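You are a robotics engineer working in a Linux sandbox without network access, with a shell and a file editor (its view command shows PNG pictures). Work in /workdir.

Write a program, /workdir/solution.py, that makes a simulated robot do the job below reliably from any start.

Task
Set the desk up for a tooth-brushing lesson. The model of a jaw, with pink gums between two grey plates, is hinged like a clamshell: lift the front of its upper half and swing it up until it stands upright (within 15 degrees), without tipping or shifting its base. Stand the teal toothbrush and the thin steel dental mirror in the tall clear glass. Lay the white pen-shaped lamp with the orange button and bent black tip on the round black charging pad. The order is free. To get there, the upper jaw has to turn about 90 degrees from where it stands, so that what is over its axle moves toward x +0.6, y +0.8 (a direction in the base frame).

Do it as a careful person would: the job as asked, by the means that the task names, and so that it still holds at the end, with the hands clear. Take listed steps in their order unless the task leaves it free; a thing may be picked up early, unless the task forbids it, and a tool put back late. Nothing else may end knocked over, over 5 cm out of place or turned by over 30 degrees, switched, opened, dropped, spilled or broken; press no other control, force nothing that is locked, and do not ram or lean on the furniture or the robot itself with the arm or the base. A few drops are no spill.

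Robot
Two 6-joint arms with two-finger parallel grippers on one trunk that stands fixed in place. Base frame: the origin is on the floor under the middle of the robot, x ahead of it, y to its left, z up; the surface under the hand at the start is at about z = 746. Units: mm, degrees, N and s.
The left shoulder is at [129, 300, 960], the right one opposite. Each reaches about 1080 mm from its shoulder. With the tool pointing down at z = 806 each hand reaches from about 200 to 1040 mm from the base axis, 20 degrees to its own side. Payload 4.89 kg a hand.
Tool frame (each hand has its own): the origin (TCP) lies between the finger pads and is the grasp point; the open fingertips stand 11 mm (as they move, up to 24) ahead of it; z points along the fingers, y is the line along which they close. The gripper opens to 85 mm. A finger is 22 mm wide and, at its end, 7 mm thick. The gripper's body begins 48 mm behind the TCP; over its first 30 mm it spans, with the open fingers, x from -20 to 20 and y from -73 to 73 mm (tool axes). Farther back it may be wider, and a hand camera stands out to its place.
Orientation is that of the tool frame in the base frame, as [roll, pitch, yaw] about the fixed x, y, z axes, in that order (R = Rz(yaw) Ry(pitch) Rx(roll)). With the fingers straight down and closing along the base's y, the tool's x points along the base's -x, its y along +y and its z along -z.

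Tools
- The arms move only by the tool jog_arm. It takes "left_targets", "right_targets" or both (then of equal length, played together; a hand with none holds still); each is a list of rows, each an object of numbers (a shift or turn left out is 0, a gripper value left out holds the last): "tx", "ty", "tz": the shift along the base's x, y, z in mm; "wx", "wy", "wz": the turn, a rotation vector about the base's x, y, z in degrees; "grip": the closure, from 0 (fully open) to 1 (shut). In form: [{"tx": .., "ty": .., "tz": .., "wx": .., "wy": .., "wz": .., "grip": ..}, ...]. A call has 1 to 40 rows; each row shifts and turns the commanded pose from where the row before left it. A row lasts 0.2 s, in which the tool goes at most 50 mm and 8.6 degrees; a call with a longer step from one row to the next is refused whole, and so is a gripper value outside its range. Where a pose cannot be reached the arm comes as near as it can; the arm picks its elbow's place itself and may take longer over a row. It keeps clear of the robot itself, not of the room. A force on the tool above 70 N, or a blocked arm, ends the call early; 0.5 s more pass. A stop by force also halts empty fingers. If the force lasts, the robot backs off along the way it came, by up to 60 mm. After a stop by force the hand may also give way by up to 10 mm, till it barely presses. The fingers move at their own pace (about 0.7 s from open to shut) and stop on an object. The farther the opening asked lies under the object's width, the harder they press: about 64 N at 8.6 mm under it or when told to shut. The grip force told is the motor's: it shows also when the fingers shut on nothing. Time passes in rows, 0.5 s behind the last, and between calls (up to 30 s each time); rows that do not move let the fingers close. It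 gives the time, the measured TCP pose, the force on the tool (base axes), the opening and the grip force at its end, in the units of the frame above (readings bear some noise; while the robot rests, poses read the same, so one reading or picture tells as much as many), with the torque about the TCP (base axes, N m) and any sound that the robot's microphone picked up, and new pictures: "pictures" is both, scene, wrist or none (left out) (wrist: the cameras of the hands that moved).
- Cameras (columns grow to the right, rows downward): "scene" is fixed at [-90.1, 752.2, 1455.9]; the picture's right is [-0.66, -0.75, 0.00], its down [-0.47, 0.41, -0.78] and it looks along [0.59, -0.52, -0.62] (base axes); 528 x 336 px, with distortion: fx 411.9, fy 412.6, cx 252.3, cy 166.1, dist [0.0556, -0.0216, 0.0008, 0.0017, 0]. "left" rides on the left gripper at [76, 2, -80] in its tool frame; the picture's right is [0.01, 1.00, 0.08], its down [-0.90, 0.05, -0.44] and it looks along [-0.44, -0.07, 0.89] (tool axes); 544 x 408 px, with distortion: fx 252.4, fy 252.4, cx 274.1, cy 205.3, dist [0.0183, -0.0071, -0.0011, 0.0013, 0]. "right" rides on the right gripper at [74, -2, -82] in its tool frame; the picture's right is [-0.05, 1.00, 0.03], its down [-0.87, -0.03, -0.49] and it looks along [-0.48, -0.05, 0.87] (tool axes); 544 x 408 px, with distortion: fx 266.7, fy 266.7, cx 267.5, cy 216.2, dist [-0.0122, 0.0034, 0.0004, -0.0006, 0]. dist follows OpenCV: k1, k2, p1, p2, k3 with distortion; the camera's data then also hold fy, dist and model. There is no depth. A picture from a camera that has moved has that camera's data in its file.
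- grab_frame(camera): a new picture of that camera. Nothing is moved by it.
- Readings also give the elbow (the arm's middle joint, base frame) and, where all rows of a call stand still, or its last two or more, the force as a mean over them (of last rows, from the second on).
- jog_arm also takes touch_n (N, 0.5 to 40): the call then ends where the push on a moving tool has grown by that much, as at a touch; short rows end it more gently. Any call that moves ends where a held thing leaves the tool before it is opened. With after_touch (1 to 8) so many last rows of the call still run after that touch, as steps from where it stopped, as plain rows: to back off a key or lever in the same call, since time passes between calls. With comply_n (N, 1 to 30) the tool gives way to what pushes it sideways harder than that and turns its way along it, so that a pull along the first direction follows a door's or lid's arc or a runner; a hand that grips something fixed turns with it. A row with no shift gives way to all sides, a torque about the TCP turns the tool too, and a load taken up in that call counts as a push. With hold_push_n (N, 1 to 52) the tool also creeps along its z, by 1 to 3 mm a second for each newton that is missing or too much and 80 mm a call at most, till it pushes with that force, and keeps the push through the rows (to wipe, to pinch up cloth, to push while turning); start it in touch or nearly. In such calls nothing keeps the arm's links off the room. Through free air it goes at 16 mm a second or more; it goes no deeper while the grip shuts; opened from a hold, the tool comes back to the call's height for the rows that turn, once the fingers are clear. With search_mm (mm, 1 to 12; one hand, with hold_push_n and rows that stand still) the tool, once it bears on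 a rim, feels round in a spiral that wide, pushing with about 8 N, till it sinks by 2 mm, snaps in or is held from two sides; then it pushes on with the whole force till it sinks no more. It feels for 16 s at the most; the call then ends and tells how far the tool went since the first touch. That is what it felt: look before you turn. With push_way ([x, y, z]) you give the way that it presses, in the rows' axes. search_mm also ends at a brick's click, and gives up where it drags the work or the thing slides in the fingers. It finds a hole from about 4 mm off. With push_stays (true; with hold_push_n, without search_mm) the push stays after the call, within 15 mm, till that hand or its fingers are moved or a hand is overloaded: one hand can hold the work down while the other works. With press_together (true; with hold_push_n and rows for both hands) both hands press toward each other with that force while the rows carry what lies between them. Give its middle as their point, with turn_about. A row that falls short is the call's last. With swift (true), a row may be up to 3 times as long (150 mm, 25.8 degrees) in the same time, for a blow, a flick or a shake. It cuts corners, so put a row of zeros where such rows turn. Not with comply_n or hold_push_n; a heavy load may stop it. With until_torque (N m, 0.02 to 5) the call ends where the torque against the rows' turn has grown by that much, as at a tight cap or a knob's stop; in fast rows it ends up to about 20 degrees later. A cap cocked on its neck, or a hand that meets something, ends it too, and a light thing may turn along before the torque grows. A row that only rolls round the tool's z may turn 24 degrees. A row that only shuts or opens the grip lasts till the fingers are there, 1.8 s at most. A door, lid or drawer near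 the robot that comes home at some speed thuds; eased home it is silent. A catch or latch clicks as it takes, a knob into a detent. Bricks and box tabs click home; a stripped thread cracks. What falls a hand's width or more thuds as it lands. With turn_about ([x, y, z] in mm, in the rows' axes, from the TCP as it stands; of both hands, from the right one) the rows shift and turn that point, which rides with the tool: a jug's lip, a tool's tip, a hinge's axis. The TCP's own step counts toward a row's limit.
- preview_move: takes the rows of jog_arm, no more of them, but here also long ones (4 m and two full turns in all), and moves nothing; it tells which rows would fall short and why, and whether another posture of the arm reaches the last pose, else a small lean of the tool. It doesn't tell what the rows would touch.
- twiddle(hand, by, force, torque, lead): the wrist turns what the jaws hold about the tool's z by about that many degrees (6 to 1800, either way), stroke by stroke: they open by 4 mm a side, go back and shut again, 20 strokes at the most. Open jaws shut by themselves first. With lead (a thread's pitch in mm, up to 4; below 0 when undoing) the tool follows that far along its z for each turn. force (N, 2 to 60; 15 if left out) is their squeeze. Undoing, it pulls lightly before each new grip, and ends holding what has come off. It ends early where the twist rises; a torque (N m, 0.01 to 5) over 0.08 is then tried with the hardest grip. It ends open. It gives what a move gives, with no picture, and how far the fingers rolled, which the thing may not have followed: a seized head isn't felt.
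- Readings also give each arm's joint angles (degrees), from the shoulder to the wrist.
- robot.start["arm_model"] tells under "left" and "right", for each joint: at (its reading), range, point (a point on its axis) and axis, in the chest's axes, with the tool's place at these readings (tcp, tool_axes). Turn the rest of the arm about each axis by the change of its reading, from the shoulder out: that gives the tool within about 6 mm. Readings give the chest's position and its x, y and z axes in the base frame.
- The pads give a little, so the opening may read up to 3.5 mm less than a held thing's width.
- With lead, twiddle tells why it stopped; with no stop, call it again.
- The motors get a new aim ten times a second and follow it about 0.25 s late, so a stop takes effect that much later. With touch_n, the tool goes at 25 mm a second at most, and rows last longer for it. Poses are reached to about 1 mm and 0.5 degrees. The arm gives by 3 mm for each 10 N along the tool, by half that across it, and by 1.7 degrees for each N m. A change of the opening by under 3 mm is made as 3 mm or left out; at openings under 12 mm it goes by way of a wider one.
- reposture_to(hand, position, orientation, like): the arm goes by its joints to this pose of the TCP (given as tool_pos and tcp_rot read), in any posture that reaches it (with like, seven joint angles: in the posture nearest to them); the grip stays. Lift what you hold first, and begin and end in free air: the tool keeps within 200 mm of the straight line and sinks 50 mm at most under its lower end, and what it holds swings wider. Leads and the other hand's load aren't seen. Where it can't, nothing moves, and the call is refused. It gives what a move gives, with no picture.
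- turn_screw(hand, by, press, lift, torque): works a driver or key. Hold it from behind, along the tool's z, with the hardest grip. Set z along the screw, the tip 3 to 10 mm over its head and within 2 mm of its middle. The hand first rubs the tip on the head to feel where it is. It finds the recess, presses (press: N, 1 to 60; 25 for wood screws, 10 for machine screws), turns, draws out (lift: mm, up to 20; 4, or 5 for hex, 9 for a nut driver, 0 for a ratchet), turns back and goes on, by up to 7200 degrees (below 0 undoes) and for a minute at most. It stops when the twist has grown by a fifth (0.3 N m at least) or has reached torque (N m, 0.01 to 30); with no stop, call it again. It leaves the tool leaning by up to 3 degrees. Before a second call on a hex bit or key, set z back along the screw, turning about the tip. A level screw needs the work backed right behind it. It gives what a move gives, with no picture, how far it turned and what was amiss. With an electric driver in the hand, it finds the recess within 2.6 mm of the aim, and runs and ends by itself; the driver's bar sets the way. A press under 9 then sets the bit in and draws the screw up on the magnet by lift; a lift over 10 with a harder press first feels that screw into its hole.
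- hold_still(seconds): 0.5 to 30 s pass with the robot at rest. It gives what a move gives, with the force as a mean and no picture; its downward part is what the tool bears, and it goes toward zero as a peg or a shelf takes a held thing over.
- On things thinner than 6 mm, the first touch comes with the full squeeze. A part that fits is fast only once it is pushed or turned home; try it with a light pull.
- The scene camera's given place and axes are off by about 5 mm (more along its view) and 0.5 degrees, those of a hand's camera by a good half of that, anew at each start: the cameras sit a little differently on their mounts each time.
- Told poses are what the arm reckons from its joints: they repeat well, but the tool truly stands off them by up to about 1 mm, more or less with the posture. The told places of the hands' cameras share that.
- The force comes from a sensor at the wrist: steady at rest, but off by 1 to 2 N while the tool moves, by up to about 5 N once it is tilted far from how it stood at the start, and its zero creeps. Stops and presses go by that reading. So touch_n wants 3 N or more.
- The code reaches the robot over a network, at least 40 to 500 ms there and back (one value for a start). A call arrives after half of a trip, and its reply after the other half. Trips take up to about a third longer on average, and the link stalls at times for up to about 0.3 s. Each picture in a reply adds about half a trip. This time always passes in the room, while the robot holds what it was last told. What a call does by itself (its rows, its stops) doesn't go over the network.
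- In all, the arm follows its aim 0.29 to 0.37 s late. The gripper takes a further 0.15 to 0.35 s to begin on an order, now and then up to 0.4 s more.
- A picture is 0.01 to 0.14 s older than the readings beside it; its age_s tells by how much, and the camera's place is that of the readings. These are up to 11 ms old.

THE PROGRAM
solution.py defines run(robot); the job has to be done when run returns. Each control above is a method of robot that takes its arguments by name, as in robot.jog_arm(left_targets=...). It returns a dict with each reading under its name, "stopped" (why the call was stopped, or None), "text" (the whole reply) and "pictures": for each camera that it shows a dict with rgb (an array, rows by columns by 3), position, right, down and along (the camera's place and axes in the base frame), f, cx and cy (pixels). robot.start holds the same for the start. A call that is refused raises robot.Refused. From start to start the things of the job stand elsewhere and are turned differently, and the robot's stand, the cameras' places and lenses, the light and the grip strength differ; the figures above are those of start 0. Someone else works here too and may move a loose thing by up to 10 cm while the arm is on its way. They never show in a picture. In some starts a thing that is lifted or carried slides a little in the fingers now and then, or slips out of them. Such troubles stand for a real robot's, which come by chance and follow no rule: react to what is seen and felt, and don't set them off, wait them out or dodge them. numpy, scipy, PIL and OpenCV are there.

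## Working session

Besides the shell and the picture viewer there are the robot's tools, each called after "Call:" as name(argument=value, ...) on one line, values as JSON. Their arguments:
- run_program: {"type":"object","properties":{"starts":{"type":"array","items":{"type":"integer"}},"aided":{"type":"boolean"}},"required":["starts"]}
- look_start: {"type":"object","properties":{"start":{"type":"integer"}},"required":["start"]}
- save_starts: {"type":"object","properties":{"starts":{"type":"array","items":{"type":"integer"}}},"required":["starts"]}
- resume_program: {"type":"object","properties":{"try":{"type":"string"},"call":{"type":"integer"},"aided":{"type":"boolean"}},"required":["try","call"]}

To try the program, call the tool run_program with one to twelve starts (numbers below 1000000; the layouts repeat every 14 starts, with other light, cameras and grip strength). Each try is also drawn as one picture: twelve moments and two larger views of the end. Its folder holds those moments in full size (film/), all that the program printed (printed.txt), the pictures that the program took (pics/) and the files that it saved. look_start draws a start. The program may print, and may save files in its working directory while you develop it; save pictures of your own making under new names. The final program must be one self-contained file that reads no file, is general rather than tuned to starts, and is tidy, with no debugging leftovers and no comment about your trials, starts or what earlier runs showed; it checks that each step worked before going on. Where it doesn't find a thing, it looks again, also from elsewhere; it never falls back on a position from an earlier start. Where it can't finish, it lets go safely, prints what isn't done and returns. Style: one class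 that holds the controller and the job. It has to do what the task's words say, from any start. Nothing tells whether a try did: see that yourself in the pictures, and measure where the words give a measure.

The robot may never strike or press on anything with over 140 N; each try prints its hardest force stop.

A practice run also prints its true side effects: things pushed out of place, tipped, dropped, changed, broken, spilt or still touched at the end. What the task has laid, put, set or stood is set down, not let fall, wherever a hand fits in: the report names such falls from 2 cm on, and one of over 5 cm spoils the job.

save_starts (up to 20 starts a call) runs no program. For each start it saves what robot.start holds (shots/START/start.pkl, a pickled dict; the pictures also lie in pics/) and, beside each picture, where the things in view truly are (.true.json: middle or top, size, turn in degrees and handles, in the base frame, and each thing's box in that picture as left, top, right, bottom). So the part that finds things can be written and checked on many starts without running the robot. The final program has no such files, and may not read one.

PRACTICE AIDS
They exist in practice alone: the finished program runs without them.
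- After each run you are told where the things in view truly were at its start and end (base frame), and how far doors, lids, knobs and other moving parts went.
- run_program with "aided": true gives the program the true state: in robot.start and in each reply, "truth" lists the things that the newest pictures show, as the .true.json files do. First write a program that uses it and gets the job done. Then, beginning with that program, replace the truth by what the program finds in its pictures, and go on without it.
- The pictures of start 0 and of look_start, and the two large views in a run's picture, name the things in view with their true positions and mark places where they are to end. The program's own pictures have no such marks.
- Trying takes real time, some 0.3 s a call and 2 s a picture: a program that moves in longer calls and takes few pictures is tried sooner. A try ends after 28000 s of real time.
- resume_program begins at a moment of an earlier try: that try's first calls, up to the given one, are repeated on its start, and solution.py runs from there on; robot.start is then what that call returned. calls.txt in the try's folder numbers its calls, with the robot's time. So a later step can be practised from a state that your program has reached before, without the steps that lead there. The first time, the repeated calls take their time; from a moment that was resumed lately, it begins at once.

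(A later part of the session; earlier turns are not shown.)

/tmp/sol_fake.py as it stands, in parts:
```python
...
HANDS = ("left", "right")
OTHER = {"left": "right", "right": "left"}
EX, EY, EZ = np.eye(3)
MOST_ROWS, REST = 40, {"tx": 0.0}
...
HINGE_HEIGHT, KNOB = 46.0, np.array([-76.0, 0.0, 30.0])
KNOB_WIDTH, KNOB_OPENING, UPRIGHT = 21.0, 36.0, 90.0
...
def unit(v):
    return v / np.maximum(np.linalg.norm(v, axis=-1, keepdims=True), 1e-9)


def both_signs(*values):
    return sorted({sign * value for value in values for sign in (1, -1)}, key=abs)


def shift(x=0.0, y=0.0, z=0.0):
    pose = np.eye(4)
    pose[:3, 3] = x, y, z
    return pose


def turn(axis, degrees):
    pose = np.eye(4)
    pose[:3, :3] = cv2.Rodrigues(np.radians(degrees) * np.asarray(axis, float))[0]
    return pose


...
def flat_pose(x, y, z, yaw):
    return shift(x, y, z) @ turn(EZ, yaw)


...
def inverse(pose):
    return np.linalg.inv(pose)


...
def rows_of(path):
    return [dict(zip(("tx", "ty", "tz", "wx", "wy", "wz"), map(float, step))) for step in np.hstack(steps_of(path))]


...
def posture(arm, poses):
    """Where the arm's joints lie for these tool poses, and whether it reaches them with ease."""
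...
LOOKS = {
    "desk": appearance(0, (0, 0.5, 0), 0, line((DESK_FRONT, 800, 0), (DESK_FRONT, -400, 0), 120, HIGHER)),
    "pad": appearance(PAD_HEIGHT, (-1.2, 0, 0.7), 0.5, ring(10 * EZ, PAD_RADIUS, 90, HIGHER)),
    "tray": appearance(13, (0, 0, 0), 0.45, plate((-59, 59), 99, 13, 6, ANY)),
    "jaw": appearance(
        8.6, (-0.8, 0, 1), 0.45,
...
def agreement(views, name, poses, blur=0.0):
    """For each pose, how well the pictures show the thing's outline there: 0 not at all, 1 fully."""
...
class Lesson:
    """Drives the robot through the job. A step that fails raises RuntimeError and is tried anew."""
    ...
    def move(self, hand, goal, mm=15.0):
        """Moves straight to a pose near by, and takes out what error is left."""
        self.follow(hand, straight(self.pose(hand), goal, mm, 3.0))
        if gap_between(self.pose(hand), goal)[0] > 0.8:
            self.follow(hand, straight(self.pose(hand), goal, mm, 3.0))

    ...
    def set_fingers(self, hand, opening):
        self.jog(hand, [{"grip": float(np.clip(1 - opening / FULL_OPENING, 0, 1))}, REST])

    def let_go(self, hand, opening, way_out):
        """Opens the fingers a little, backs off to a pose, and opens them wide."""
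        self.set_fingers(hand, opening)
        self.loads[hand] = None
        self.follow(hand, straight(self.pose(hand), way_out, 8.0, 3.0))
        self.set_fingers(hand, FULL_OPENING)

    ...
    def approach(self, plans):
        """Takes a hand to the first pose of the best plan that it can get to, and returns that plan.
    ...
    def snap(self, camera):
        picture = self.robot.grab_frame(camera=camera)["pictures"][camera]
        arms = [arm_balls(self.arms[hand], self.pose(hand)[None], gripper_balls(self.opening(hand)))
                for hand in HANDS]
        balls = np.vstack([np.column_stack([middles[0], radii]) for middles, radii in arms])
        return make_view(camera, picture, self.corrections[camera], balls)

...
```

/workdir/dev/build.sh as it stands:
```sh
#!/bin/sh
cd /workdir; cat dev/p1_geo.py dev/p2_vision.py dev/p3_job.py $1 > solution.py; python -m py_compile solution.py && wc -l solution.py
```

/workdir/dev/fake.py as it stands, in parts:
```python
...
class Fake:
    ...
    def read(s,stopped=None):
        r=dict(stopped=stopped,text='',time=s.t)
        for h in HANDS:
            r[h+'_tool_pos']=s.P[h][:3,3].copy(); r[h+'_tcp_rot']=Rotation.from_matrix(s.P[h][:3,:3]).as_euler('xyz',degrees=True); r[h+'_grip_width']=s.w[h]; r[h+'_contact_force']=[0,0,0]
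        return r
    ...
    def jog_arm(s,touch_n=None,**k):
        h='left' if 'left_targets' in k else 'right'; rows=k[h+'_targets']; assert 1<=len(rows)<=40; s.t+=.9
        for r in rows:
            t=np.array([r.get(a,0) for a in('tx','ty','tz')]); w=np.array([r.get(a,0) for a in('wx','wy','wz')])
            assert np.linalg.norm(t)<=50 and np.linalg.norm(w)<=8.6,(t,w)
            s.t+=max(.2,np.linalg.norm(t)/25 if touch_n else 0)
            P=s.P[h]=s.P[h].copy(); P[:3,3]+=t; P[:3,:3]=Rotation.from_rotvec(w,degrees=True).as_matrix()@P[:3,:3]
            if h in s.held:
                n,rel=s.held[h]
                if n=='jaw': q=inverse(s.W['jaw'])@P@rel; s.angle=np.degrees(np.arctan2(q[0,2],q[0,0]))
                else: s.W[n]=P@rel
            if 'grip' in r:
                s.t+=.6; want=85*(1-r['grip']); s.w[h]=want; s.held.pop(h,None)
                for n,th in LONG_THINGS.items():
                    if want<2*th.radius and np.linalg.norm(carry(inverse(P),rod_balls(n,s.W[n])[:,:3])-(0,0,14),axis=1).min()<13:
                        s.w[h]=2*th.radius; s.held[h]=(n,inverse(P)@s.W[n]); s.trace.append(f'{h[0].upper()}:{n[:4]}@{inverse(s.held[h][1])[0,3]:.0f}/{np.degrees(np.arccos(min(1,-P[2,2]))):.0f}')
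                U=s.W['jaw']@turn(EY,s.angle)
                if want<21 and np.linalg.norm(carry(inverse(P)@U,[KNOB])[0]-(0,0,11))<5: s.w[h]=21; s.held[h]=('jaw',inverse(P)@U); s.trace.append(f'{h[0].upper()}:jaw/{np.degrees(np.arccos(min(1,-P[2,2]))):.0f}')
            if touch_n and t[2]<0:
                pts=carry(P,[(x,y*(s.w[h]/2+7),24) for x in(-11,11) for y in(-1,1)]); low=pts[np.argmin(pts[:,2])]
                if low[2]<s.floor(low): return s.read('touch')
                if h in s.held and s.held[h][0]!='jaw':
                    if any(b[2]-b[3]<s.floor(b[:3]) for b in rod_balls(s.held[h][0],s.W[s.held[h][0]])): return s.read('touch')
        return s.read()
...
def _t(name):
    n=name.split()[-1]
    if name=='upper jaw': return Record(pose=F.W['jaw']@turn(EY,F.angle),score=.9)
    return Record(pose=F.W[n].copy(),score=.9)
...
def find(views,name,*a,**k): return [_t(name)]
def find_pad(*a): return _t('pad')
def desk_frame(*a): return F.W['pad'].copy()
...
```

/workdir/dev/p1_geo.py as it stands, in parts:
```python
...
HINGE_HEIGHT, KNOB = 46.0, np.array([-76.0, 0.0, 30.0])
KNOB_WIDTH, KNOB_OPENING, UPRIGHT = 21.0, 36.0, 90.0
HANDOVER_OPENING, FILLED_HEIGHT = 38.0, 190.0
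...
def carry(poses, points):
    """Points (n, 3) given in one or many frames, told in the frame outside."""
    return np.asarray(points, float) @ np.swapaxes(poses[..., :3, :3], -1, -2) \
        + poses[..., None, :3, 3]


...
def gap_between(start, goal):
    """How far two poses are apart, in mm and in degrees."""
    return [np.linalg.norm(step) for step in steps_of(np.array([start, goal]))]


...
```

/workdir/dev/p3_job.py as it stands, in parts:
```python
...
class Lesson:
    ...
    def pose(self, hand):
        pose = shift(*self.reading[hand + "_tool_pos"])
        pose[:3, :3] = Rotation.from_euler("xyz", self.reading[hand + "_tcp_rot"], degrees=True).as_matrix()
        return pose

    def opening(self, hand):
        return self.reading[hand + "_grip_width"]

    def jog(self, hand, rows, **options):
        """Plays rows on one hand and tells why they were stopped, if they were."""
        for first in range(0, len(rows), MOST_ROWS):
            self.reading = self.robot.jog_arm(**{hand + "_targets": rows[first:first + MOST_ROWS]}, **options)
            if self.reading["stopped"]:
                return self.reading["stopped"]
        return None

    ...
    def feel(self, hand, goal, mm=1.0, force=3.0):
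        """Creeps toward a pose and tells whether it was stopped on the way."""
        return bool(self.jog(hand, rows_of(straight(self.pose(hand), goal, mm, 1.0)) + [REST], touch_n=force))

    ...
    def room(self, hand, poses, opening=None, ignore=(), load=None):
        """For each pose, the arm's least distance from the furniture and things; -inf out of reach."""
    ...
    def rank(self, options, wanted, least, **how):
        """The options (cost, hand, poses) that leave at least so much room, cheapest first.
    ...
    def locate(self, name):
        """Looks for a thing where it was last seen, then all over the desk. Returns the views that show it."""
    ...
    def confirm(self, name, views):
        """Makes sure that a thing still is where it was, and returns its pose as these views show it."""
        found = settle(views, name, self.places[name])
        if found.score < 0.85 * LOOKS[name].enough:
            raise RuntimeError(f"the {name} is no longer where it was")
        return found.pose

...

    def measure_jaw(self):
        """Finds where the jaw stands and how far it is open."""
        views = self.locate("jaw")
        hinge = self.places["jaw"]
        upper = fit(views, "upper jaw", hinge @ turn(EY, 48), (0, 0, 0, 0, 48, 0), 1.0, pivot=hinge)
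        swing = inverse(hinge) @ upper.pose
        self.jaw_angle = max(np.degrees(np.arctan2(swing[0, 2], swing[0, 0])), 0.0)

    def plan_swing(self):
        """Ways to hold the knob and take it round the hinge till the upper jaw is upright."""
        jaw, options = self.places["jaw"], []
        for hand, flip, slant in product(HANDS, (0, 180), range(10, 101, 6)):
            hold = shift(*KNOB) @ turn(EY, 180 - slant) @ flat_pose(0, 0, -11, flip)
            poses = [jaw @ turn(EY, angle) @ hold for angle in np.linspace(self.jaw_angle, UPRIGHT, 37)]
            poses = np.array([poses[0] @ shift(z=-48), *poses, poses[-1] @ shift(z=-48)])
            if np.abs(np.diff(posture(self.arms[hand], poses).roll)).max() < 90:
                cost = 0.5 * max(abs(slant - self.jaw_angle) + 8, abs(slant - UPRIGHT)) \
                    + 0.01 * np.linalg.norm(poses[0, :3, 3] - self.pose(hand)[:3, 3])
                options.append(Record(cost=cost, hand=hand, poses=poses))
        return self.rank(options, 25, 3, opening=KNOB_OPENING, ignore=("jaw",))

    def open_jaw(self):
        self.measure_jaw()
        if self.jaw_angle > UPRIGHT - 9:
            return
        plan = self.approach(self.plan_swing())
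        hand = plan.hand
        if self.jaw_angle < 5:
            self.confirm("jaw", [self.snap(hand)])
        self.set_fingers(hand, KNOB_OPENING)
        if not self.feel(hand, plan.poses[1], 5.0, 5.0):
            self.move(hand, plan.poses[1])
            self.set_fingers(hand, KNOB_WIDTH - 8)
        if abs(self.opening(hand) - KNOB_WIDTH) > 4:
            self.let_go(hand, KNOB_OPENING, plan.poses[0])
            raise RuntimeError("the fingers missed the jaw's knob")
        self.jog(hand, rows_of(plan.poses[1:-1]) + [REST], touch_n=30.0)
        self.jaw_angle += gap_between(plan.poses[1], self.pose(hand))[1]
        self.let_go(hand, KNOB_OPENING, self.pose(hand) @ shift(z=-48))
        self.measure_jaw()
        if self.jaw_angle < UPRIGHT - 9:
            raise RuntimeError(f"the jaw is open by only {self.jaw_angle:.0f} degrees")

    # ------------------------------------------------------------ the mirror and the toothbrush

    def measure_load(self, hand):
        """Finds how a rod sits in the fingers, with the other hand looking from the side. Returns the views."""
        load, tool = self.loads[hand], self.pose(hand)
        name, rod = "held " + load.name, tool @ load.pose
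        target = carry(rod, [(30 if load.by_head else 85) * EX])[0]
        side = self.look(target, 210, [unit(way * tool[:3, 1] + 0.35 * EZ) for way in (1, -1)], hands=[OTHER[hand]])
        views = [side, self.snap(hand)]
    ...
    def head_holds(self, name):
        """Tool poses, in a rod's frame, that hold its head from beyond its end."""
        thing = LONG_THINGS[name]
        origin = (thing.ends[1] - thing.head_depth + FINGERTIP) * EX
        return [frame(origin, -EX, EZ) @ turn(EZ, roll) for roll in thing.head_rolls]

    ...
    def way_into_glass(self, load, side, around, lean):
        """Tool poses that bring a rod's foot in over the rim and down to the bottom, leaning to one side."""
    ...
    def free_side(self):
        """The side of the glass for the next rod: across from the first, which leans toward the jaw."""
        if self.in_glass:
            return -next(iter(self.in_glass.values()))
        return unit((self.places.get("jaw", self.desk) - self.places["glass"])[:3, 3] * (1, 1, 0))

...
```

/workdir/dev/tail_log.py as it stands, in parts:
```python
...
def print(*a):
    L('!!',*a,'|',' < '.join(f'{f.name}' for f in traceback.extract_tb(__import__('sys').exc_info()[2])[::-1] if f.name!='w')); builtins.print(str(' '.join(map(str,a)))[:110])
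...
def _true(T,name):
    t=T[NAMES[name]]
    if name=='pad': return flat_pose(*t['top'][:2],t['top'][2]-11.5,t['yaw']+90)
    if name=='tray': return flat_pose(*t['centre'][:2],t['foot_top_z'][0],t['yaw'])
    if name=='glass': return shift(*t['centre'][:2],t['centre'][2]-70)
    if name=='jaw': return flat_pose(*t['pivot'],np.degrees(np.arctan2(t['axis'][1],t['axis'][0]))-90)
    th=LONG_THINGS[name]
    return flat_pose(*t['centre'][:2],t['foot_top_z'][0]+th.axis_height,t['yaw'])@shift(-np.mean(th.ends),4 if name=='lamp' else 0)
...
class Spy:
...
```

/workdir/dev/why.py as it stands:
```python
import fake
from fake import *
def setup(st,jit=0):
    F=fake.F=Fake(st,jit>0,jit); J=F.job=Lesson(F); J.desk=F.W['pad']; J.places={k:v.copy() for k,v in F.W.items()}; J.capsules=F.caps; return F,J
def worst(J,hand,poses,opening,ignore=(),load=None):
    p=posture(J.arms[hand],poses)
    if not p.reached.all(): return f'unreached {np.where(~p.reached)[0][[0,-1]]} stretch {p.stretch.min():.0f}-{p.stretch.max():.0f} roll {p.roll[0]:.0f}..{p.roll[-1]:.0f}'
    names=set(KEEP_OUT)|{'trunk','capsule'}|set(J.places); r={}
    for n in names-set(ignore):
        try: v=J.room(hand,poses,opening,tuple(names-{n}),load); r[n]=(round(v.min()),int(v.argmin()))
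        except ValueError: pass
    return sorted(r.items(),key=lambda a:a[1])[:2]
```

```bash
cd /workdir/dev; python - <<'EOF'
s=open('p3_job.py').read()
a=s.index('    def plan_swing'); b=s.index('    def open_jaw')
s=s[:a]+'''    def arc(self, hold, count):
        """The poses of a tool that holds the knob while the upper jaw swings upright."""
        angles = np.linspace(self.jaw_angle, UPRIGHT, count)
        return np.array([self.places["jaw"] @ turn(EY, angle) @ hold for angle in angles])

    def plan_swing(self):
        """Ways to take the knob, swing it round the hinge and back off."""
        options = []
        for slant, around, flip in product(range(10, 101, 6), both_signs(0, 20, 40, 60, 80), (0, 180)):
            hold = flat_pose(*KNOB, around) @ turn(EY, 180 - slant) @ flat_pose(0, 0, -11, flip)
            arc = self.arc(hold, 10)
            poses = np.array([arc[0] @ shift(z=-48), *arc, arc[-1] @ shift(z=-48)])
            cost = 30 * poses[:, 2, 2].max() + 0.15 * abs(around)
            options += [Record(cost=cost + 0.01 * np.linalg.norm(poses[0, :3, 3] - self.pose(hand)[:3, 3]),
                               hand=hand, poses=poses, hold=hold)
                        for hand in HANDS if np.abs(np.diff(posture(self.arms[hand], poses).roll)).max() < 60]
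        return self.rank(options, 25, 3, opening=KNOB_OPENING, ignore=("jaw",))

'''+s[b:]
s=s.replace("self.jog(hand, rows_of(plan.poses[1:-1]) + [REST], touch_n=30.0)","self.jog(hand, rows_of(self.arc(plan.hold, 37)) + [REST], touch_n=30.0)")
open('p3_job.py','w').write(s)
EOF
cat > t4.py <<'EOF'
from why import *
for st in range(14):
    F,J=setup(st); del J.places['lamp']; t=time.time(); P=J.plan_swing(); p=P[0]; print(st,len(P),p.hand,round(p.cost),p.hold[:3,2],worst(J,p.hand,p.poses,36,('jaw',)),round(time.time()-t,1))
F,J=setup(4); print(J.places['glass'][:3,3])
for name in ('mirror','toothbrush'):
  load=Record(name=name,pose=inverse(J.head_holds(name)[0]))
  for d in (0,7,14,21):
    g=unit((J.places['glass'][:3,3]-J.arms['right'].base)*(1,1,0))
    w=J.way_into_glass(load,-J.free_side(),0,turn(np.cross(g,EZ),d)); print(name,d,posture(J.arms['right'],w).stretch)
for f in ('006_start0','006_start7','006_start9','006_start10'):
    L=pickle.load(open(f'../runs/{f}/log.pkl','rb')); print([(L[k]['T']['jaw model']['centre'],L[k]['T']['jaw model']['yaw']) for k in (16,18)])
EOF
python t4.py; grep -h -A3 'confirm jaw' ../runs/006*/dev.txt | grep -v confirm | cut -c1-120; grep -B2 -A3 preview ../runs/006_start10/dev.txt | cut -c1-150 | grep -v preview;  grep -c preview ../runs/006*/dev.txt
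```

```text
0 95 left -16 [ 0.7  0.  -0.7] [('desk', (61, 1)), ('glass', (69, 9))] 0.4
1 30 left -17 [ 0.7  0.  -0.7] [('mixer', (25, 10)), ('glass', (40, 10))] 0.4
2 7 left 3 [ 0.7  0.  -0.7] [('glass', (14, 1)), ('mixer', (26, 10))] 0.4
3 28 left -17 [ 0.7  0.  -0.7] [('glass', (28, 4)), ('mixer', (32, 10))] 0.4
4 37 right -15 [ 0.7  0.  -0.7] [('glass', (27, 10)), ('desk', (60, 1))] 0.2
5 59 left -14 [ 0.8  0.  -0.6] [('glass', (24, 10)), ('desk', (51, 1))] 0.4
6 42 left -13 [ 0.7  0.2 -0.7] [('mixer', (29, 10)), ('shelf brackets', (29, 11))] 0.3
7 57 left -13 [ 0.7  0.2 -0.7] [('glass', (43, 10)), ('shelf brackets', (46, 11))] 0.4
8 13 left -16 [ 0.7  0.  -0.7] [('glass', (24, 4)), ('mixer', (29, 10))] 0.3
9 51 left -16 [ 0.7  0.  -0.7] [('mixer', (33, 10)), ('desk', (60, 1))] 0.3
10 57 left -8 [ 0.7  0.2 -0.7] [('glass', (20, 10)), ('desk', (60, 1))] 0.4
11 47 left -17 [ 0.7  0.  -0.7] [('mixer', (25, 10)), ('shelf brackets', (50, 11))] 0.3
12 53 left -16 [ 0.7  0.  -0.7] [('mixer', (34, 10)), ('desk', (60, 1))] 0.3
13 41 right -9 [ 0.6 -0.2 -0.8] [('glass', (21, 10)), ('shelf brackets', (23, 11))] 0.4
[ 899. -681.  754.]
mirror 0 [852.4 833.1 818.7 817.7]
mirror 7 [802.  782.4 818.7 817.7]
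mirror 14 [751.1 731.5 818.7 817.7]
mirror 21 [700.3 681.1 818.7 817.7]
toothbrush 0 [860.9 840.6 824.  822.2]
toothbrush 7 [808.3 787.5 824.  822.2]
toothbrush 14 [754.8 733.9 824.  822.2]
toothbrush 21 [701.2 680.6 824.  822.2]
[([466.0, 205.0, 771.0], -37.0), ([467.0, 209.0, 771.0], -37.0)]
[([478.0, 180.0, 768.0], -109.0), ([480.0, 178.0, 768.0], -109.0)]
[([470.0, 184.0, 771.0], -57.0), ([477.0, 189.0, 771.0], -57.0)]
[([487.0, 145.0, 767.0], -122.0), ([489.0, 144.0, 767.0], -123.0)]
   [65] t=140.8 left ask=36 w=36.6 gf=0.1 pos=[421.5, 147.5, 866.8] F=[-1.9, -0.2, 1.3]  
   [68] t=147.3 left ask=13 w=20.7 gf=44.4 pos=[439.9, 172.0, 829.9] F=[-2.7, -0.8, 1.9]  
   [70] t=157.9 left ask=36 w=36.3 gf=0.1 pos=[513.4, 270.3, 876.2] F=[2.0, -0.1, -2.2]  
--
   [98] t=159.8 right ask=36 w=35.9 gf=0.1 pos=[420.4, 186.0, 860.0] F=[0.0, -2.1, 1.5]  
   [101] t=166.9 right ask=13 w=20.7 gf=39.6 pos=[450.4, 167.9, 826.9] F=[-0.9, -3.0, 2.5]  
   [103] t=177.5 right ask=36 w=36.7 gf=0.1 pos=[553.9, 102.1, 874.3] F=[-1.3, 1.9, 0.2]  
--
   [65] t=138.7 right ask=36 w=35.5 gf=0.0 pos=[414.0, 201.7, 868.4] F=[-0.4, -1.5, 1.9]  
   [68] t=145.9 right ask=13 w=20.7 gf=66.6 pos=[439.1, 192.3, 827.9] F=[-0.7, -0.9, 0.6]  
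   [70] t=156.9 right ask=36 w=36.5 gf=0.0 pos=[553.8, 152.3, 873.0] F=[0.4, 0.9, 0.5]  
--
   [65] t=120.1 left ask=36 w=36.4 gf=0.0 pos=[410.1, 143.9, 868.3] F=[2.6, 2.0, -1.0]  
   [68] t=126.7 left ask=13 w=20.7 gf=34.4 pos=[434.8, 161.2, 830.9] F=[2.2, 1.4, -0.5]  
   [70] t=136.8 left ask=36 w=35.6 gf=0.1 pos=[537.9, 229.7, 877.9] F=[0.6, 0.1, 0.4]  
[61] t=135.4 p15 inspect jaw True [('jaw', 0.82)] [-1.1  0.6  0.9 -0.2]
[61] t=135.4 p15 measure_jaw 0.0 -0.0 [('jaw', 0.82), ('upper jaw', 0.8)]
[97] t=157.1 p16 confirm jaw [('jaw', 0.63)] [-1.3 -0.6  1.2  0.3]
   [98] t=159.8 right ask=36 w=35.9 gf=0.1 pos=[420.4, 186.0, 860.0] F=[0.0, -2.1, 1.5]  
   [101] t=166.9 right ask=13 w=20.7 gf=39.6 pos=[450.4, 167.9, 826.9] F=[-0.9, -3.0, 2.5]  
../runs/006_start0/dev.txt:0
../runs/006_start10/dev.txt:31
../runs/006_start6/dev.txt:0
../runs/006_start7/dev.txt:0
../runs/006_start9/dev.txt:0
```

```bash
cd /workdir/dev; cat > tail_exp.py <<'EOF'

def run(robot):
    spy=Spy(robot); s=spy.job=Lesson(spy)
    def see(h):
        s.snap(h); s.snap(OTHER[h]); T=spy.T; return _true(T,'jaw'),T['upper jaw']['now']
    for c in ('scene','left','right'): s.snap(c)
    s.desk=s.places['pad']=_true(spy.T,'pad')
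    for n in ('glass','jaw','lamp','toothbrush'): s.places[n]=_true(spy.T,n)
    for extra,press,n in ((0,0,37),(8,0,37),(0,2,37),(0,0,13),(20,0,37)):
        s.jaw_angle=0
        plan=s.approach(s.plan_swing()); h=plan.hand; j0,a0=see(h)
        s.set_fingers(h,KNOB_OPENING); s.move(h,plan.poses[1]); f0=np.array(robot.hold_still(seconds=1)[h+'_contact_force']); s.set_fingers(h,0)
        path=np.array([s.places['jaw']@turn(EY,a)@shift(*KNOB*(1-press/82*np.clip((a-20)/30,0,1)))@turn(EY,extra*a/90)@shift(*-KNOB)@plan.hold for a in np.linspace(0,90,n)])
        out=[]; k=(n-1)//3
        for i in range(3):
            s.jog(h,rows_of(path[i*k:i*k+k+1])+[REST]); j,a=see(h); out+=[f'| {a} {(inverse(j0)@j)[:3,3]} F{j0[:3,:3].T@(s.reading[h+"_contact_force"]-f0)} M{j0[:3,1]@s.reading[h+"_moment"]:.2f}']
        s.set_fingers(h,KNOB_OPENING); j,a=see(h); L('EXP',extra,press,n,a0,*out,'|| rel',a,(inverse(j0)@j)[:3,3],f'F{j0[:3,:3].T@(s.reading[h+"_contact_force"]-f0)} M{j0[:3,1]@s.reading[h+"_moment"]:.2f}')
        back=np.array([j@turn(EY,b)@plan.hold for b in np.linspace(a,-2,25)]); s.move(h,back[0]); s.set_fingers(h,0); s.jog(h,rows_of(back)+[REST])
        s.let_go(h,KNOB_OPENING,s.pose(h)@shift(z=-48)); s.places['jaw']=see(h)[0]
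EOF
cat tail_log.py tail_exp.py > /tmp/t.py; ./build.sh /tmp/t.py
```

```text
1396 solution.py
```

Call:
run_program(starts=[9,0], aided=true)

```text
start 9: the program ran to its end; ended at 200 s after 149 calls; force stops 0; side effects: jaw model was pushed out of place; picture: runs/007_start9/film.png
truly, at the start (base frame, mm): upper jaw middle [463.0, 179.0, 794.0], turned to -0.0 degrees (shut 0.0, open 95.0); toothbrush middle [455.0, 357.0, 754.0], turned 119.0 degrees; tall glass middle [603.0, 32.0, 816.0], turned 166.0 degrees; mouth mirror middle [442.0, 557.0, 754.0], turned 61.0 degrees; curing light middle [413.0, 70.0, 757.0], turned -10.0 degrees; charging pad top [500.0, -151.0, 758.0], turned -89.0 degrees; microwave time dial middle [522.0, 821.0, 1063.0], turned to 0.0 degrees (shut 0.0, open 330.0); microwave start button middle [532.0, 799.0, 955.0], slid to -0.0 (shut 0.0, open 2.0); curing light button middle [412.0, 74.0, 770.0], slid to -0.0 (shut 0.0, open 2.0); charging pad middle [500.0, -151.0, 752.0], turned -89.0 degrees; instrument tray middle [427.0, 557.0, 753.0], turned 164.0 degrees; bath lid middle [505.0, -421.0, 942.0], turned -89.0 degrees; cement capsule middle [574.0, 389.0, 753.0], turned -171.0 degrees; cement capsule middle [534.0, 335.0, 753.0], turned 153.0 degrees; microwave stop button middle [531.0, 843.0, 955.0], slid to -0.0 (shut 0.0, open 2.0); sterilising start button middle [744.0, 446.0, 854.0], slid to -0.0 (shut 0.0, open 2.0)
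truly, at the end (base frame, mm): upper jaw middle [506.0, 206.0, 794.0], turned to -0.0 degrees (shut 0.0, open 95.0); toothbrush middle [455.0, 357.0, 754.0], turned 119.0 degrees; tall glass middle [603.0, 32.0, 816.0], turned 166.0 degrees; mouth mirror middle [442.0, 557.0, 754.0], turned 61.0 degrees; curing light middle [413.0, 70.0, 757.0], turned -10.0 degrees; charging pad top [500.0, -151.0, 758.0], turned -89.0 degrees; jaw model middle [514.0, 211.0, 771.0], turned -57.0 degrees; curing light button middle [412.0, 74.0, 770.0], slid to -0.0 (shut 0.0, open 2.0); cement capsule middle [581.0, 273.0, 753.0], turned -122.0 degrees; cement capsule middle [534.0, 335.0, 753.0], turned 153.0 degrees; cement capsule middle [574.0, 357.0, 753.0], turned -171.0 degrees; mixer start button middle [702.0, 241.0, 811.0], slid to -0.0 (shut 0.0, open 2.0); cement capsule middle [574.0, 389.0, 753.0], turned -171.0 degrees; wax heat dial middle [732.0, 97.0, 773.0], turned to 0.0 degrees (shut 0.0, open 120.0); mixing time dial middle [696.0, 336.0, 816.0], turned to -50.0 degrees (shut -50.0, open 50.0); charging pad middle [500.0, -151.0, 752.0], turned -89.0 degrees
truly, parts that move: upper jaw turns from 0 (shut) to 95 (open) degrees: -0 at the start, -0 to 85.4 on the way, -0 at the end; microwave time dial turns from 0 (shut) to 330 (open) degrees: 0 at the start, 0 to 0 on the way, 0 at the end; microwave start button slides from 0 (shut) to 2 (open) mm: -0 at the start, -0 to -0 on the way, -0 at the end; curing light button slides from 0 (shut) to 2 (open) mm: -0 at the start, -0 to -0 on the way, -0 at the end; microwave stop button slides from 0 (shut) to 2 (open) mm: -0 at the start, -0 to -0 on the way, -0 at the end; sterilising start button slides from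 0 (shut) to 2 (open) mm: -0 at the start, -0 to -0 on the way, -0 at the end; mixer start button slides from 0 (shut) to 2 (open) mm: -0 at the start, -0 to -0 on the way, -0 at the end; wax heat dial turns from 0 (shut) to 120 (open) degrees: 0 at the start, 0 to 0 on the way, 0 at the end

start 0: the program ran to its end; ended at 229 s after 146 calls; force stops 0; side effects: none; picture: runs/007_start0/film.png
truly, at the start (base frame, mm): upper jaw middle [460.0, 198.0, 793.0], turned to -0.0 degrees (shut 0.0, open 95.0); toothbrush middle [406.0, 385.0, 753.0], turned 156.0 degrees; tall glass middle [639.0, 174.0, 816.0], turned 39.0 degrees; mouth mirror middle [433.0, 570.0, 753.0], turned 96.0 degrees; curing light middle [611.0, 65.0, 757.0], turned -3.0 degrees; charging pad top [539.0, -119.0, 757.0], turned -84.0 degrees; curing light button middle [610.0, 69.0, 769.0], slid to -0.0 (shut 0.0, open 2.0); charging pad middle [539.0, -119.0, 751.0], turned -84.0 degrees; sterilising start button middle [730.0, 497.0, 853.0], slid to -0.0 (shut 0.0, open 2.0); cement capsule middle [585.0, 471.0, 753.0], turned 147.0 degrees; instrument tray middle [406.0, 581.0, 753.0], turned -162.0 degrees; cement capsule middle [524.0, 394.0, 753.0], turned 159.0 degrees; mixing time dial middle [693.0, 383.0, 815.0], turned to -50.0 degrees (shut -50.0, open 50.0); jaw model middle [466.0, 205.0, 771.0], turned -37.0 degrees; bath lid middle [568.0, -388.0, 941.0], turned -84.0 degrees; cement capsule middle [597.0, 366.0, 753.0], turned -168.0 degrees
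truly, at the end (base frame, mm): upper jaw middle [463.0, 197.0, 793.0], turned to -0.0 degrees (shut 0.0, open 95.0); toothbrush middle [406.0, 385.0, 753.0], turned 156.0 degrees; tall glass middle [639.0, 174.0, 816.0], turned 39.0 degrees; mouth mirror middle [433.0, 570.0, 753.0], turned 96.0 degrees; curing light middle [611.0, 65.0, 757.0], turned -3.0 degrees; charging pad top [539.0, -119.0, 757.0], turned -84.0 degrees; jaw model middle [468.0, 204.0, 771.0], turned -38.0 degrees; curing light button middle [610.0, 69.0, 769.0], slid to -0.0 (shut 0.0, open 2.0); cement capsule middle [569.0, 297.0, 753.0], turned -168.0 degrees; cement capsule middle [524.0, 394.0, 753.0], turned 159.0 degrees; charging pad middle [539.0, -119.0, 751.0], turned -84.0 degrees; cement capsule middle [597.0, 366.0, 753.0], turned -168.0 degrees; mixer start button middle [706.0, 289.0, 810.0], slid to -0.0 (shut 0.0, open 2.0); left study desk drawer middle [569.0, 359.0, 650.0], slid to 0.0 (shut 0.0, open 425.0); wax heat dial middle [749.0, 148.0, 773.0], turned to 0.0 degrees (shut 0.0, open 120.0); bath lid middle [568.0, -388.0, 941.0], turned -84.0 degrees
truly, parts that move: upper jaw turns from 0 (shut) to 95 (open) degrees: -0 at the start, -0 to 95 on the way, -0 at the end; curing light button slides from 0 (shut) to 2 (open) mm: -0 at the start, -0 to -0 on the way, -0 at the end; sterilising start button slides from 0 (shut) to 2 (open) mm: -0 at the start, -0 to -0 on the way, -0 at the end; mixing time dial turns from -50 (shut) to 50 (open) degrees: -50 at the start, -50 to -50 on the way, -50 at the end; capsule mixer hood turns from 0 (shut) to 85 (open) degrees: -0 at the start, -0 to -0 on the way, -0 at the end; sterilising box drawer slides from 0 (shut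) to 125 (open) mm: 0 at the start, 0 to 0 on the way, 0 at the end; mixer start button slides from 0 (shut) to 2 (open) mm: -0 at the start, -0 to -0 on the way, -0 at the end; left study desk drawer slides from 0 (shut) to 425 (open) mm: 0 at the start, 0 to 0 on the way, 0 at the end
```

```bash
cd /workdir; grep -h EXP runs/007*/dev.txt | sed 's/  */ /g'
```

```text
EXP 0 0 37 -0.0 | 29.2 [0. 0. 0.] F[ 1.4 -1.6 -4.7] M0.02 | 59.1 [0. 0. 0.] F[ 2.4 -1.4 -4.1] M0.07 | 88.8 [0.8 0.6 0. ] F[ 2.9 -2.4 -3.1] M0.29 || rel 88.7 [ 1.4 -0.2 0. ] F[ 3.4 -3.1 -3.4] M0.30
EXP 8 0 37 -0.0 | 29.7 [0. 0. 0.] F[ 0.3 -0.6 0.7] M-0.16 | 61.3 [-1.4 0.2 0. ] F[ 2.3 -1.9 -3.8] M0.08 | 95.0 [-4.2 0.5 2. ] F[ 3. -2.9 -7.6] M0.14 || rel 93.2 [-2.8 0.4 0. ] F[ 3.4 -3.2 -3.9] M0.39
EXP 0 2 37 -0.0 | 28.8 [ 1.4 -0.2 0. ] F[-0.2 -0.8 -3.1] M0.04 | 58.2 [ 2.8 -0.4 0. ] F[ 1.2 -0.4 4.1] M0.07 | 88.2 [ 1.4 -0.2 0. ] F[ 4.5 -0.8 7.7] M0.52 || rel 88.3 [ 1.4 -0.2 0. ] F[ 3. -3.4 -3.5] M0.29
EXP 0 0 13 -0.0 | 29.5 [ 1.4 -0.2 1. ] F[ 0.9 -1.1 -5.3] M0.07 | 58.3 [ 2.8 -0.4 1. ] F[ 2.3 -2.3 -5.7] M0.08 | 87.5 [ 2.8 -0.4 0. ] F[ 3.4 -2.9 -4.2] M0.22 || rel 87.9 [ 2.8 -0.4 0. ] F[ 3.3 -3.3 -3.1] M0.32
EXP 20 0 37 -0.0 | 30.8 [-1.4 0.2 0. ] F[ 2.2 -0.9 -1.9] M-0.12 | 65.2 [-7.8 0.3 0. ] F[ 1.8 -0.9 -1.3] M0.27 | 95.0 [-5. -0.1 2. ] F[ 3.6 -3.7 -9. ] M0.20 || rel 93.9 [-3.6 -0.3 0. ] F[ 3.7 -3.3 -4.6] M0.48
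EXP 0 0 37 -0.0 | 29.4 [ 0.8 -0.5 0. ] F[-1.5 0.3 -3.4] M0.24 | 57.9 [ 3.1 -0.8 0. ] F[-3.2 -0.3 -0.4] M0.00 | 84.5 [ 9.4 -0.1 0. ] F[-2.3 0.9 9.1] M0.09 || rel 84.6 [ 9.4 -0.1 0. ] F[-2.3 -0.4 1. ] M-0.01
EXP 8 0 37 0.0 | 31.1 [-1.4 -0.3 0. ] F[-1.8 -0.2 -3.9] M0.17 | 62.4 [-2.8 -0.6 1. ] F[-3.2 -0.3 -3.2] M-0.05 | 79.6 [15.8 0.5 0. ] F[-0.9 0.1 6.2] M-0.04 || rel 79.5 [15.8 0.5 0. ] F[-2.2 -1.1 0.7] M-0.01
EXP 0 2 37 -0.0 | 29.2 [ 2.2 -0.2 0. ] F[-1.6 0.2 -2.6] M0.16 | 55.9 [7.2 0.1 0. ] F[-2.7 0.1 0. ] M-0.02 | 84.5 [ 9.4 -0.1 0. ] F[-1.9 0.5 9.6] M0.03 || rel 84.6 [ 9.4 -0.1 0. ] F[-3. -0.2 -0.1] M-0.10
EXP 0 0 13 -0.0 | 29.3 [ 0.8 -0.5 0. ] F[-1.9 -0.4 -4.2] M0.34 | 57.4 [3.6 0.1 0. ] F[-3.1 -0.2 -3.3] M-0.08 | 81.3 [13. -0.1 0. ] F[-2.7 -1. 6.1] M0.02 || rel 81.2 [13. -0.1 0. ] F[-4. -0.6 0.6] M-0.07
EXP 20 0 37 -0.0 | 29.6 [1.4 0.3 0. ] F[-2.8 0.5 0. ] M0.33 | 60.7 [ 0. -0. 0.] F[-4.1 -0.4 1.1] M-0.04 | 85.4 [ 8. -0.5 0. ] F[-1. -0.6 8.7] M0.01 || rel 85.4 [ 8. -0.5 0. ] F[-2.5 -0.7 1.1] M-0.01
```

```bash
cd /workdir/dev; python - <<'EOF'
s=open('p3_job.py').read()
a=s.index('    def measure_jaw'); b=s.index('    # ------------------------------------------------------------ the mirror and')
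s=s[:a]+'''    def measure_jaw(self):
        """Finds where the jaw stands and how far it is open."""
        views, angles = self.locate("jaw"), np.arange(97.0)
        scores = agreement(views, "upper jaw", np.array([self.places["jaw"] @ turn(EY, a) for a in angles]))
        if scores.max() < LOOKS["upper jaw"].enough:
            raise RuntimeError("the upper jaw is not to be seen")
        angle = angles[np.argmax(scores)]
        self.jaw_angle = angle if angle > 2 else 0.0

    def arc(self, hold, goal, count):
        """The poses of a tool that holds the upper jaw while this swings to an angle."""
        angles = np.linspace(self.jaw_angle, goal, count)
        return np.array([self.places["jaw"] @ turn(EY, angle) @ hold for angle in angles])

    def plan_swing(self):
        """Ways to take the front of the upper plate by its sides and swing it upright, or else half way.
        Held so, the plate cannot turn in the fingers, and a stiff hinge does not drag the base along."""
        goals = [UPRIGHT] + [UPRIGHT / 2] * int(self.jaw_angle < UPRIGHT / 4)
        options = []
        for goal, slant, flip in product(goals, range(0, 101, 4), (0, 180)):
            hold = shift(*PLATE_FRONT) @ turn(EY, 180 - slant) @ flat_pose(0, 0, -8, flip)
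            clear = shift(*CLEAR_OF_PLATE) @ hold
            (before, after), arc = self.arc(clear, goal, 2), self.arc(hold, goal, 10)
            poses = np.array([before, *arc, after])
            cost = 30 * poses[:, 2, 2].max() + UPRIGHT - goal
            options += [Record(cost=cost + 0.01 * np.linalg.norm(before[:3, 3] - self.pose(hand)[:3, 3]),
                               hand=hand, poses=poses, hold=hold, goal=goal)
                        for hand in HANDS if np.abs(np.diff(posture(self.arms[hand], poses).roll)).max() < 60]
        return self.rank(options, 20, 2, opening=PLATE_OPENING, ignore=("jaw",))

    def swing_jaw(self):
        plan = self.approach(self.plan_swing())
        hand, (before, take) = plan.hand, plan.poses[:2]
        self.confirm("jaw", [self.snap(hand)])
        self.set_fingers(hand, PLATE_OPENING)
        if not self.feel(hand, take, 4.0, 4.0):
            self.move(hand, take)
            self.set_fingers(hand, 0)
        if abs(self.opening(hand) - PLATE_WIDTH) > 5:
            self.let_go(hand, PLATE_OPENING, before)
            raise RuntimeError("the fingers missed the upper jaw")
        self.jog(hand, rows_of(self.arc(plan.hold, plan.goal, 37)) + [REST], touch_n=30.0)
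        self.jaw_angle += gap_between(take, self.pose(hand))[1]
        self.let_go(hand, PLATE_OPENING, self.pose(hand) @ inverse(take) @ before)

    def open_jaw(self):
        self.measure_jaw()
        while self.jaw_angle < UPRIGHT - 8:
            before = self.jaw_angle
            self.swing_jaw()
            self.measure_jaw()
            if self.jaw_angle < before + 4:
                raise RuntimeError(f"the jaw stays open by only {self.jaw_angle:.0f} degrees")

'''+s[b:]
open('p3_job.py','w').write(s)
s=open('p1_geo.py').read()
s=s.replace("KNOB_WIDTH, KNOB_OPENING, UPRIGHT = 21.0, 36.0, 90.0","PLATE_FRONT, CLEAR_OF_PLATE = (-80.0, 0.0, 8.0), (-15.0, 0.0, 50.0)\nPLATE_WIDTH, PLATE_OPENING, UPRIGHT = 59.0, 73.0, 90.0")
open('p1_geo.py','w').write(s)
s=open('fake.py').read()
s=s.replace("np.linalg.norm(carry(inverse(P)@U,[KNOB])[0]-(0,0,11))<5: s.w[h]=21","np.linalg.norm(carry(inverse(P)@U,[PLATE_FRONT])[0]-(0,0,8))<5: s.w[h]=59")
s=s.replace("def find_pad","def agreement(views,name,poses): return np.array([.9-gap_between(p,_t(name).pose)[1]/200 for p in poses])\ndef find_pad")
open('fake.py','w').write(s)
EOF
cat > t4.py <<'EOF'
from why import *
for st in range(14):
    F,J=setup(st); del J.places['lamp']; t=time.time(); P=J.plan_swing(); p=P[0]; print(st,len(P),sum(q.goal==90 for q in P),p.hand,p.goal,round(p.cost),p.hold[:3,2],p.hold[:3,0],worst(J,p.hand,p.poses,73,('jaw',)),J.room(p.hand,p.poses[[0,-1]]))
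EOF
python t4.py
cat > tail_exp.py <<'EOF'

def run(robot):
    spy=Spy(robot); s=spy.job=Lesson(spy)
    def see(h):
        s.snap(h); s.snap(OTHER[h]); s.snap('scene'); T=spy.T; return _true(T,'jaw'),T['upper jaw']['now']
    for c in ('scene','left','right'): s.snap(c)
    s.desk=s.places['pad']=_true(spy.T,'pad')
    for n in ('glass','jaw','lamp','toothbrush'): s.places[n]=_true(spy.T,n)
    for rel in (0,1):
        s.jaw_angle=0
        plan=s.approach(s.plan_swing()); h=plan.hand; j0,a0=see(h)
        s.set_fingers(h,PLATE_OPENING); s.move(h,plan.poses[1]); f0=np.array(robot.hold_still(seconds=1)[h+'_contact_force']); s.set_fingers(h,0)
        path=s.arc(plan.hold,90,37); out=[s.opening(h)]; k=12
        for i in range(3):
            s.jog(h,rows_of(path[i*k:i*k+k+1])+[REST]); j,a=see(h); out+=[f'| {a} {(inverse(j0)@j)[:3,3]} F{j0[:3,:3].T@(s.reading[h+"_contact_force"]-f0)} M{j0[:3,1]@s.reading[h+"_moment"]:.2f}']
            if rel and i<2: s.set_fingers(h,PLATE_OPENING); robot.hold_still(seconds=10); out+=['free',see(h)[1]]; s.set_fingers(h,0)
        s.set_fingers(h,PLATE_OPENING); j,a=see(h); L('EXP',a0,*out,'|| rel',a,(inverse(j0)@j)[:3,3],f'F{j0[:3,:3].T@(s.reading[h+"_contact_force"]-f0)} M{j0[:3,1]@s.reading[h+"_moment"]:.2f}')
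        back=np.array([j@turn(EY,b)@plan.hold for b in np.linspace(a,0,25)]); s.move(h,back[0]); s.set_fingers(h,0); s.jog(h,rows_of(back)+[REST])
        s.let_go(h,PLATE_OPENING,plan.poses[0]); s.places['jaw']=see(h)[0]
    pickle.dump(spy.log,open('log.pkl','wb'))
EOF
cat tail_log.py tail_exp.py > /tmp/t.py; ./build.sh /tmp/t.py
```

```text
0 70 25 left 90.0 -16 [ 0.7  0.  -0.7] [-0.7  0.  -0.7] [('desk', (42, 1)), ('glass', (57, 10))] [41.9 60.5]
1 60 11 left 90.0 -17 [ 0.7  0.  -0.7] [-0.7  0.  -0.7] [('glass', (26, 10)), ('mixer', (32, 11))] [41.9 31.6]
2 52 8 left 90.0 10 [ 0.7  0.  -0.7] [-0.7  0.  -0.7] [('glass', (10, 2)), ('mixer', (33, 11))] [ 9.6 33.2]
3 73 11 left 90.0 -1 [ 0.7  0.  -0.7] [-0.7  0.  -0.7] [('glass', (12, 6)), ('mixer', (41, 11))] [41.5 40.8]
4 49 14 right 90.0 -15 [ 0.7  0.  -0.7] [-0.7  0.  -0.7] [('glass', (26, 11)), ('desk', (41, 1))] [42.  25.8]
5 72 24 left 90.0 -16 [ 0.7  0.  -0.7] [-0.7  0.  -0.7] [('glass', (20, 11)), ('desk', (37, 1))] [41.5 20.1]
6 29 1 right 45.0 21 [ 0.4  0.  -0.9] [-0.9  0.  -0.4] [('trunk', (30, 0)), ('desk', (43, 1))] [29.8 90. ]
7 50 16 left 90.0 -14 [ 0.6  0.  -0.8] [-0.8  0.  -0.6] [('shelf brackets', (41, 11)), ('desk', (43, 1))] [42.7 40.7]
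8 62 10 left 90.0 7 [ 0.8  0.  -0.6] [-0.6  0.  -0.8] [('glass', (11, 5)), ('trunk', (30, 1))] [41.  47.3]
9 64 14 left 90.0 -17 [ 0.7  0.  -0.7] [-0.7  0.  -0.7] [('mixer', (33, 11)), ('desk', (41, 1))] [41.9 33.3]
10 50 6 right 90.0 6 [ 0.7  0.  -0.7] [-0.7  0.  -0.7] [('trunk', (11, 0)), ('glass', (18, 10))] [10.5 19.5]
11 71 9 left 90.0 -17 [ 0.7  0.  -0.7] [-0.7  0.  -0.7] [('mixer', (32, 11)), ('desk', (42, 1))] [42.  32.1]
12 74 12 left 90.0 -16 [ 0.7  0.  -0.7] [-0.7  0.  -0.7] [('mixer', (33, 11)), ('desk', (41, 1))] [41.9 33.2]
13 57 15 right 90.0 19 [ 0.7  0.  -0.7] [-0.7  0.  -0.7] [('glass', (8, 11)), ('trunk', (10, 0))] [9.9 5. ]
1404 solution.py
```

Call:
run_program(starts=[9], aided=true)

```text
start 9: the program ran to its end; ended at 116 s after 86 calls; force stops 0; side effects: none; picture: runs/008_start9/film.png
truly, at the start (base frame, mm): upper jaw middle [463.0, 179.0, 794.0], turned to -0.0 degrees (shut 0.0, open 95.0); toothbrush middle [455.0, 357.0, 754.0], turned 119.0 degrees; tall glass middle [603.0, 32.0, 816.0], turned 166.0 degrees; mouth mirror middle [442.0, 557.0, 754.0], turned 61.0 degrees; curing light middle [413.0, 70.0, 757.0], turned -10.0 degrees; charging pad top [500.0, -151.0, 758.0], turned -89.0 degrees; microwave time dial middle [522.0, 821.0, 1063.0], turned to 0.0 degrees (shut 0.0, open 330.0); microwave start button middle [532.0, 799.0, 955.0], slid to -0.0 (shut 0.0, open 2.0); curing light button middle [412.0, 74.0, 770.0], slid to -0.0 (shut 0.0, open 2.0); charging pad middle [500.0, -151.0, 752.0], turned -89.0 degrees; instrument tray middle [427.0, 557.0, 753.0], turned 164.0 degrees; bath lid middle [505.0, -421.0, 942.0], turned -89.0 degrees; cement capsule middle [574.0, 389.0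, 753.0], turned -171.0 degrees; cement capsule middle [534.0, 335.0, 753.0], turned 153.0 degrees; microwave stop button middle [531.0, 843.0, 955.0], slid to -0.0 (shut 0.0, open 2.0); sterilising start button middle [744.0, 446.0, 854.0], slid to -0.0 (shut 0.0, open 2.0)
truly, at the end (base frame, mm): upper jaw middle [468.0, 182.0, 794.0], turned to 0.0 degrees (shut 0.0, open 95.0); toothbrush middle [455.0, 357.0, 754.0], turned 119.0 degrees; tall glass middle [603.0, 32.0, 816.0], turned 166.0 degrees; mouth mirror middle [442.0, 557.0, 754.0], turned 61.0 degrees; curing light middle [413.0, 70.0, 757.0], turned -10.0 degrees; charging pad top [500.0, -151.0, 758.0], turned -89.0 degrees; jaw model middle [475.0, 187.0, 771.0], turned -57.0 degrees; curing light button middle [412.0, 74.0, 770.0], slid to -0.0 (shut 0.0, open 2.0); cement capsule middle [581.0, 273.0, 753.0], turned -122.0 degrees; cement capsule middle [534.0, 335.0, 753.0], turned 153.0 degrees; cement capsule middle [574.0, 357.0, 753.0], turned -171.0 degrees; mixer start button middle [702.0, 241.0, 811.0], slid to -0.0 (shut 0.0, open 2.0); cement capsule middle [574.0, 389.0, 753.0], turned -171.0 degrees; wax heat dial middle [732.0, 97.0, 773.0], turned to 0.0 degrees (shut 0.0, open 120.0); mixing time dial middle [696.0, 336.0, 816.0], turned to -50.0 degrees (shut -50.0, open 50.0); charging pad middle [500.0, -151.0, 752.0], turned -89.0 degrees
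truly, parts that move: upper jaw turns from 0 (shut) to 95 (open) degrees: -0 at the start, -0 to 88.8 on the way, 0 at the end; microwave time dial turns from 0 (shut) to 330 (open) degrees: 0 at the start, 0 to 0 on the way, 0 at the end; microwave start button slides from 0 (shut) to 2 (open) mm: -0 at the start, -0 to -0 on the way, -0 at the end; curing light button slides from 0 (shut) to 2 (open) mm: -0 at the start, -0 to -0 on the way, -0 at the end; microwave stop button slides from 0 (shut) to 2 (open) mm: -0 at the start, -0 to -0 on the way, -0 at the end; sterilising start button slides from 0 (shut) to 2 (open) mm: -0 at the start, -0 to -0 on the way, -0 at the end; mixer start button slides from 0 (shut) to 2 (open) mm: -0 at the start, -0 to -0 on the way, -0 at the end; wax heat dial turns from 0 (shut) to 120 (open) degrees: 0 at the start, 0 to 0 on the way, 0 at the end
```

```bash
cd /workdir; grep -h EXP runs/008*/dev.txt | sed 's/  */ /g'
```

```text
EXP -0.0 58.0 | 29.2 [1.4 0.3 0. ] F[-1.6 0.2 -3.6] M0.27 | 59.8 [ 2.2 -0.2 1. ] F[-2.3 -0.5 -3.7] M-0.00 | 88.8 [ 2.2 -0.2 0. ] F[-1.8 -0.3 -3.5] M-0.23 || rel 88.8 [ 2.2 -0.2 0. ] F[-2.2 -0.1 0.3] M-0.03
EXP 0.0 58.0 | 28.8 [0. 0. 0.] F[-2. 0.2 -3.8] M0.35 free 29.1 | 58.2 [1.4 0.3 0. ] F[-3.8 -0.6 2.7] M-0.20 free 58.1 | 87.6 [ 2.2 -0.2 0. ] F[-3.3 -0.6 3.5] M-0.20 || rel 87.6 [ 2.2 -0.2 0. ] F[-3.3 -1.4 1. ] M-0.05
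```

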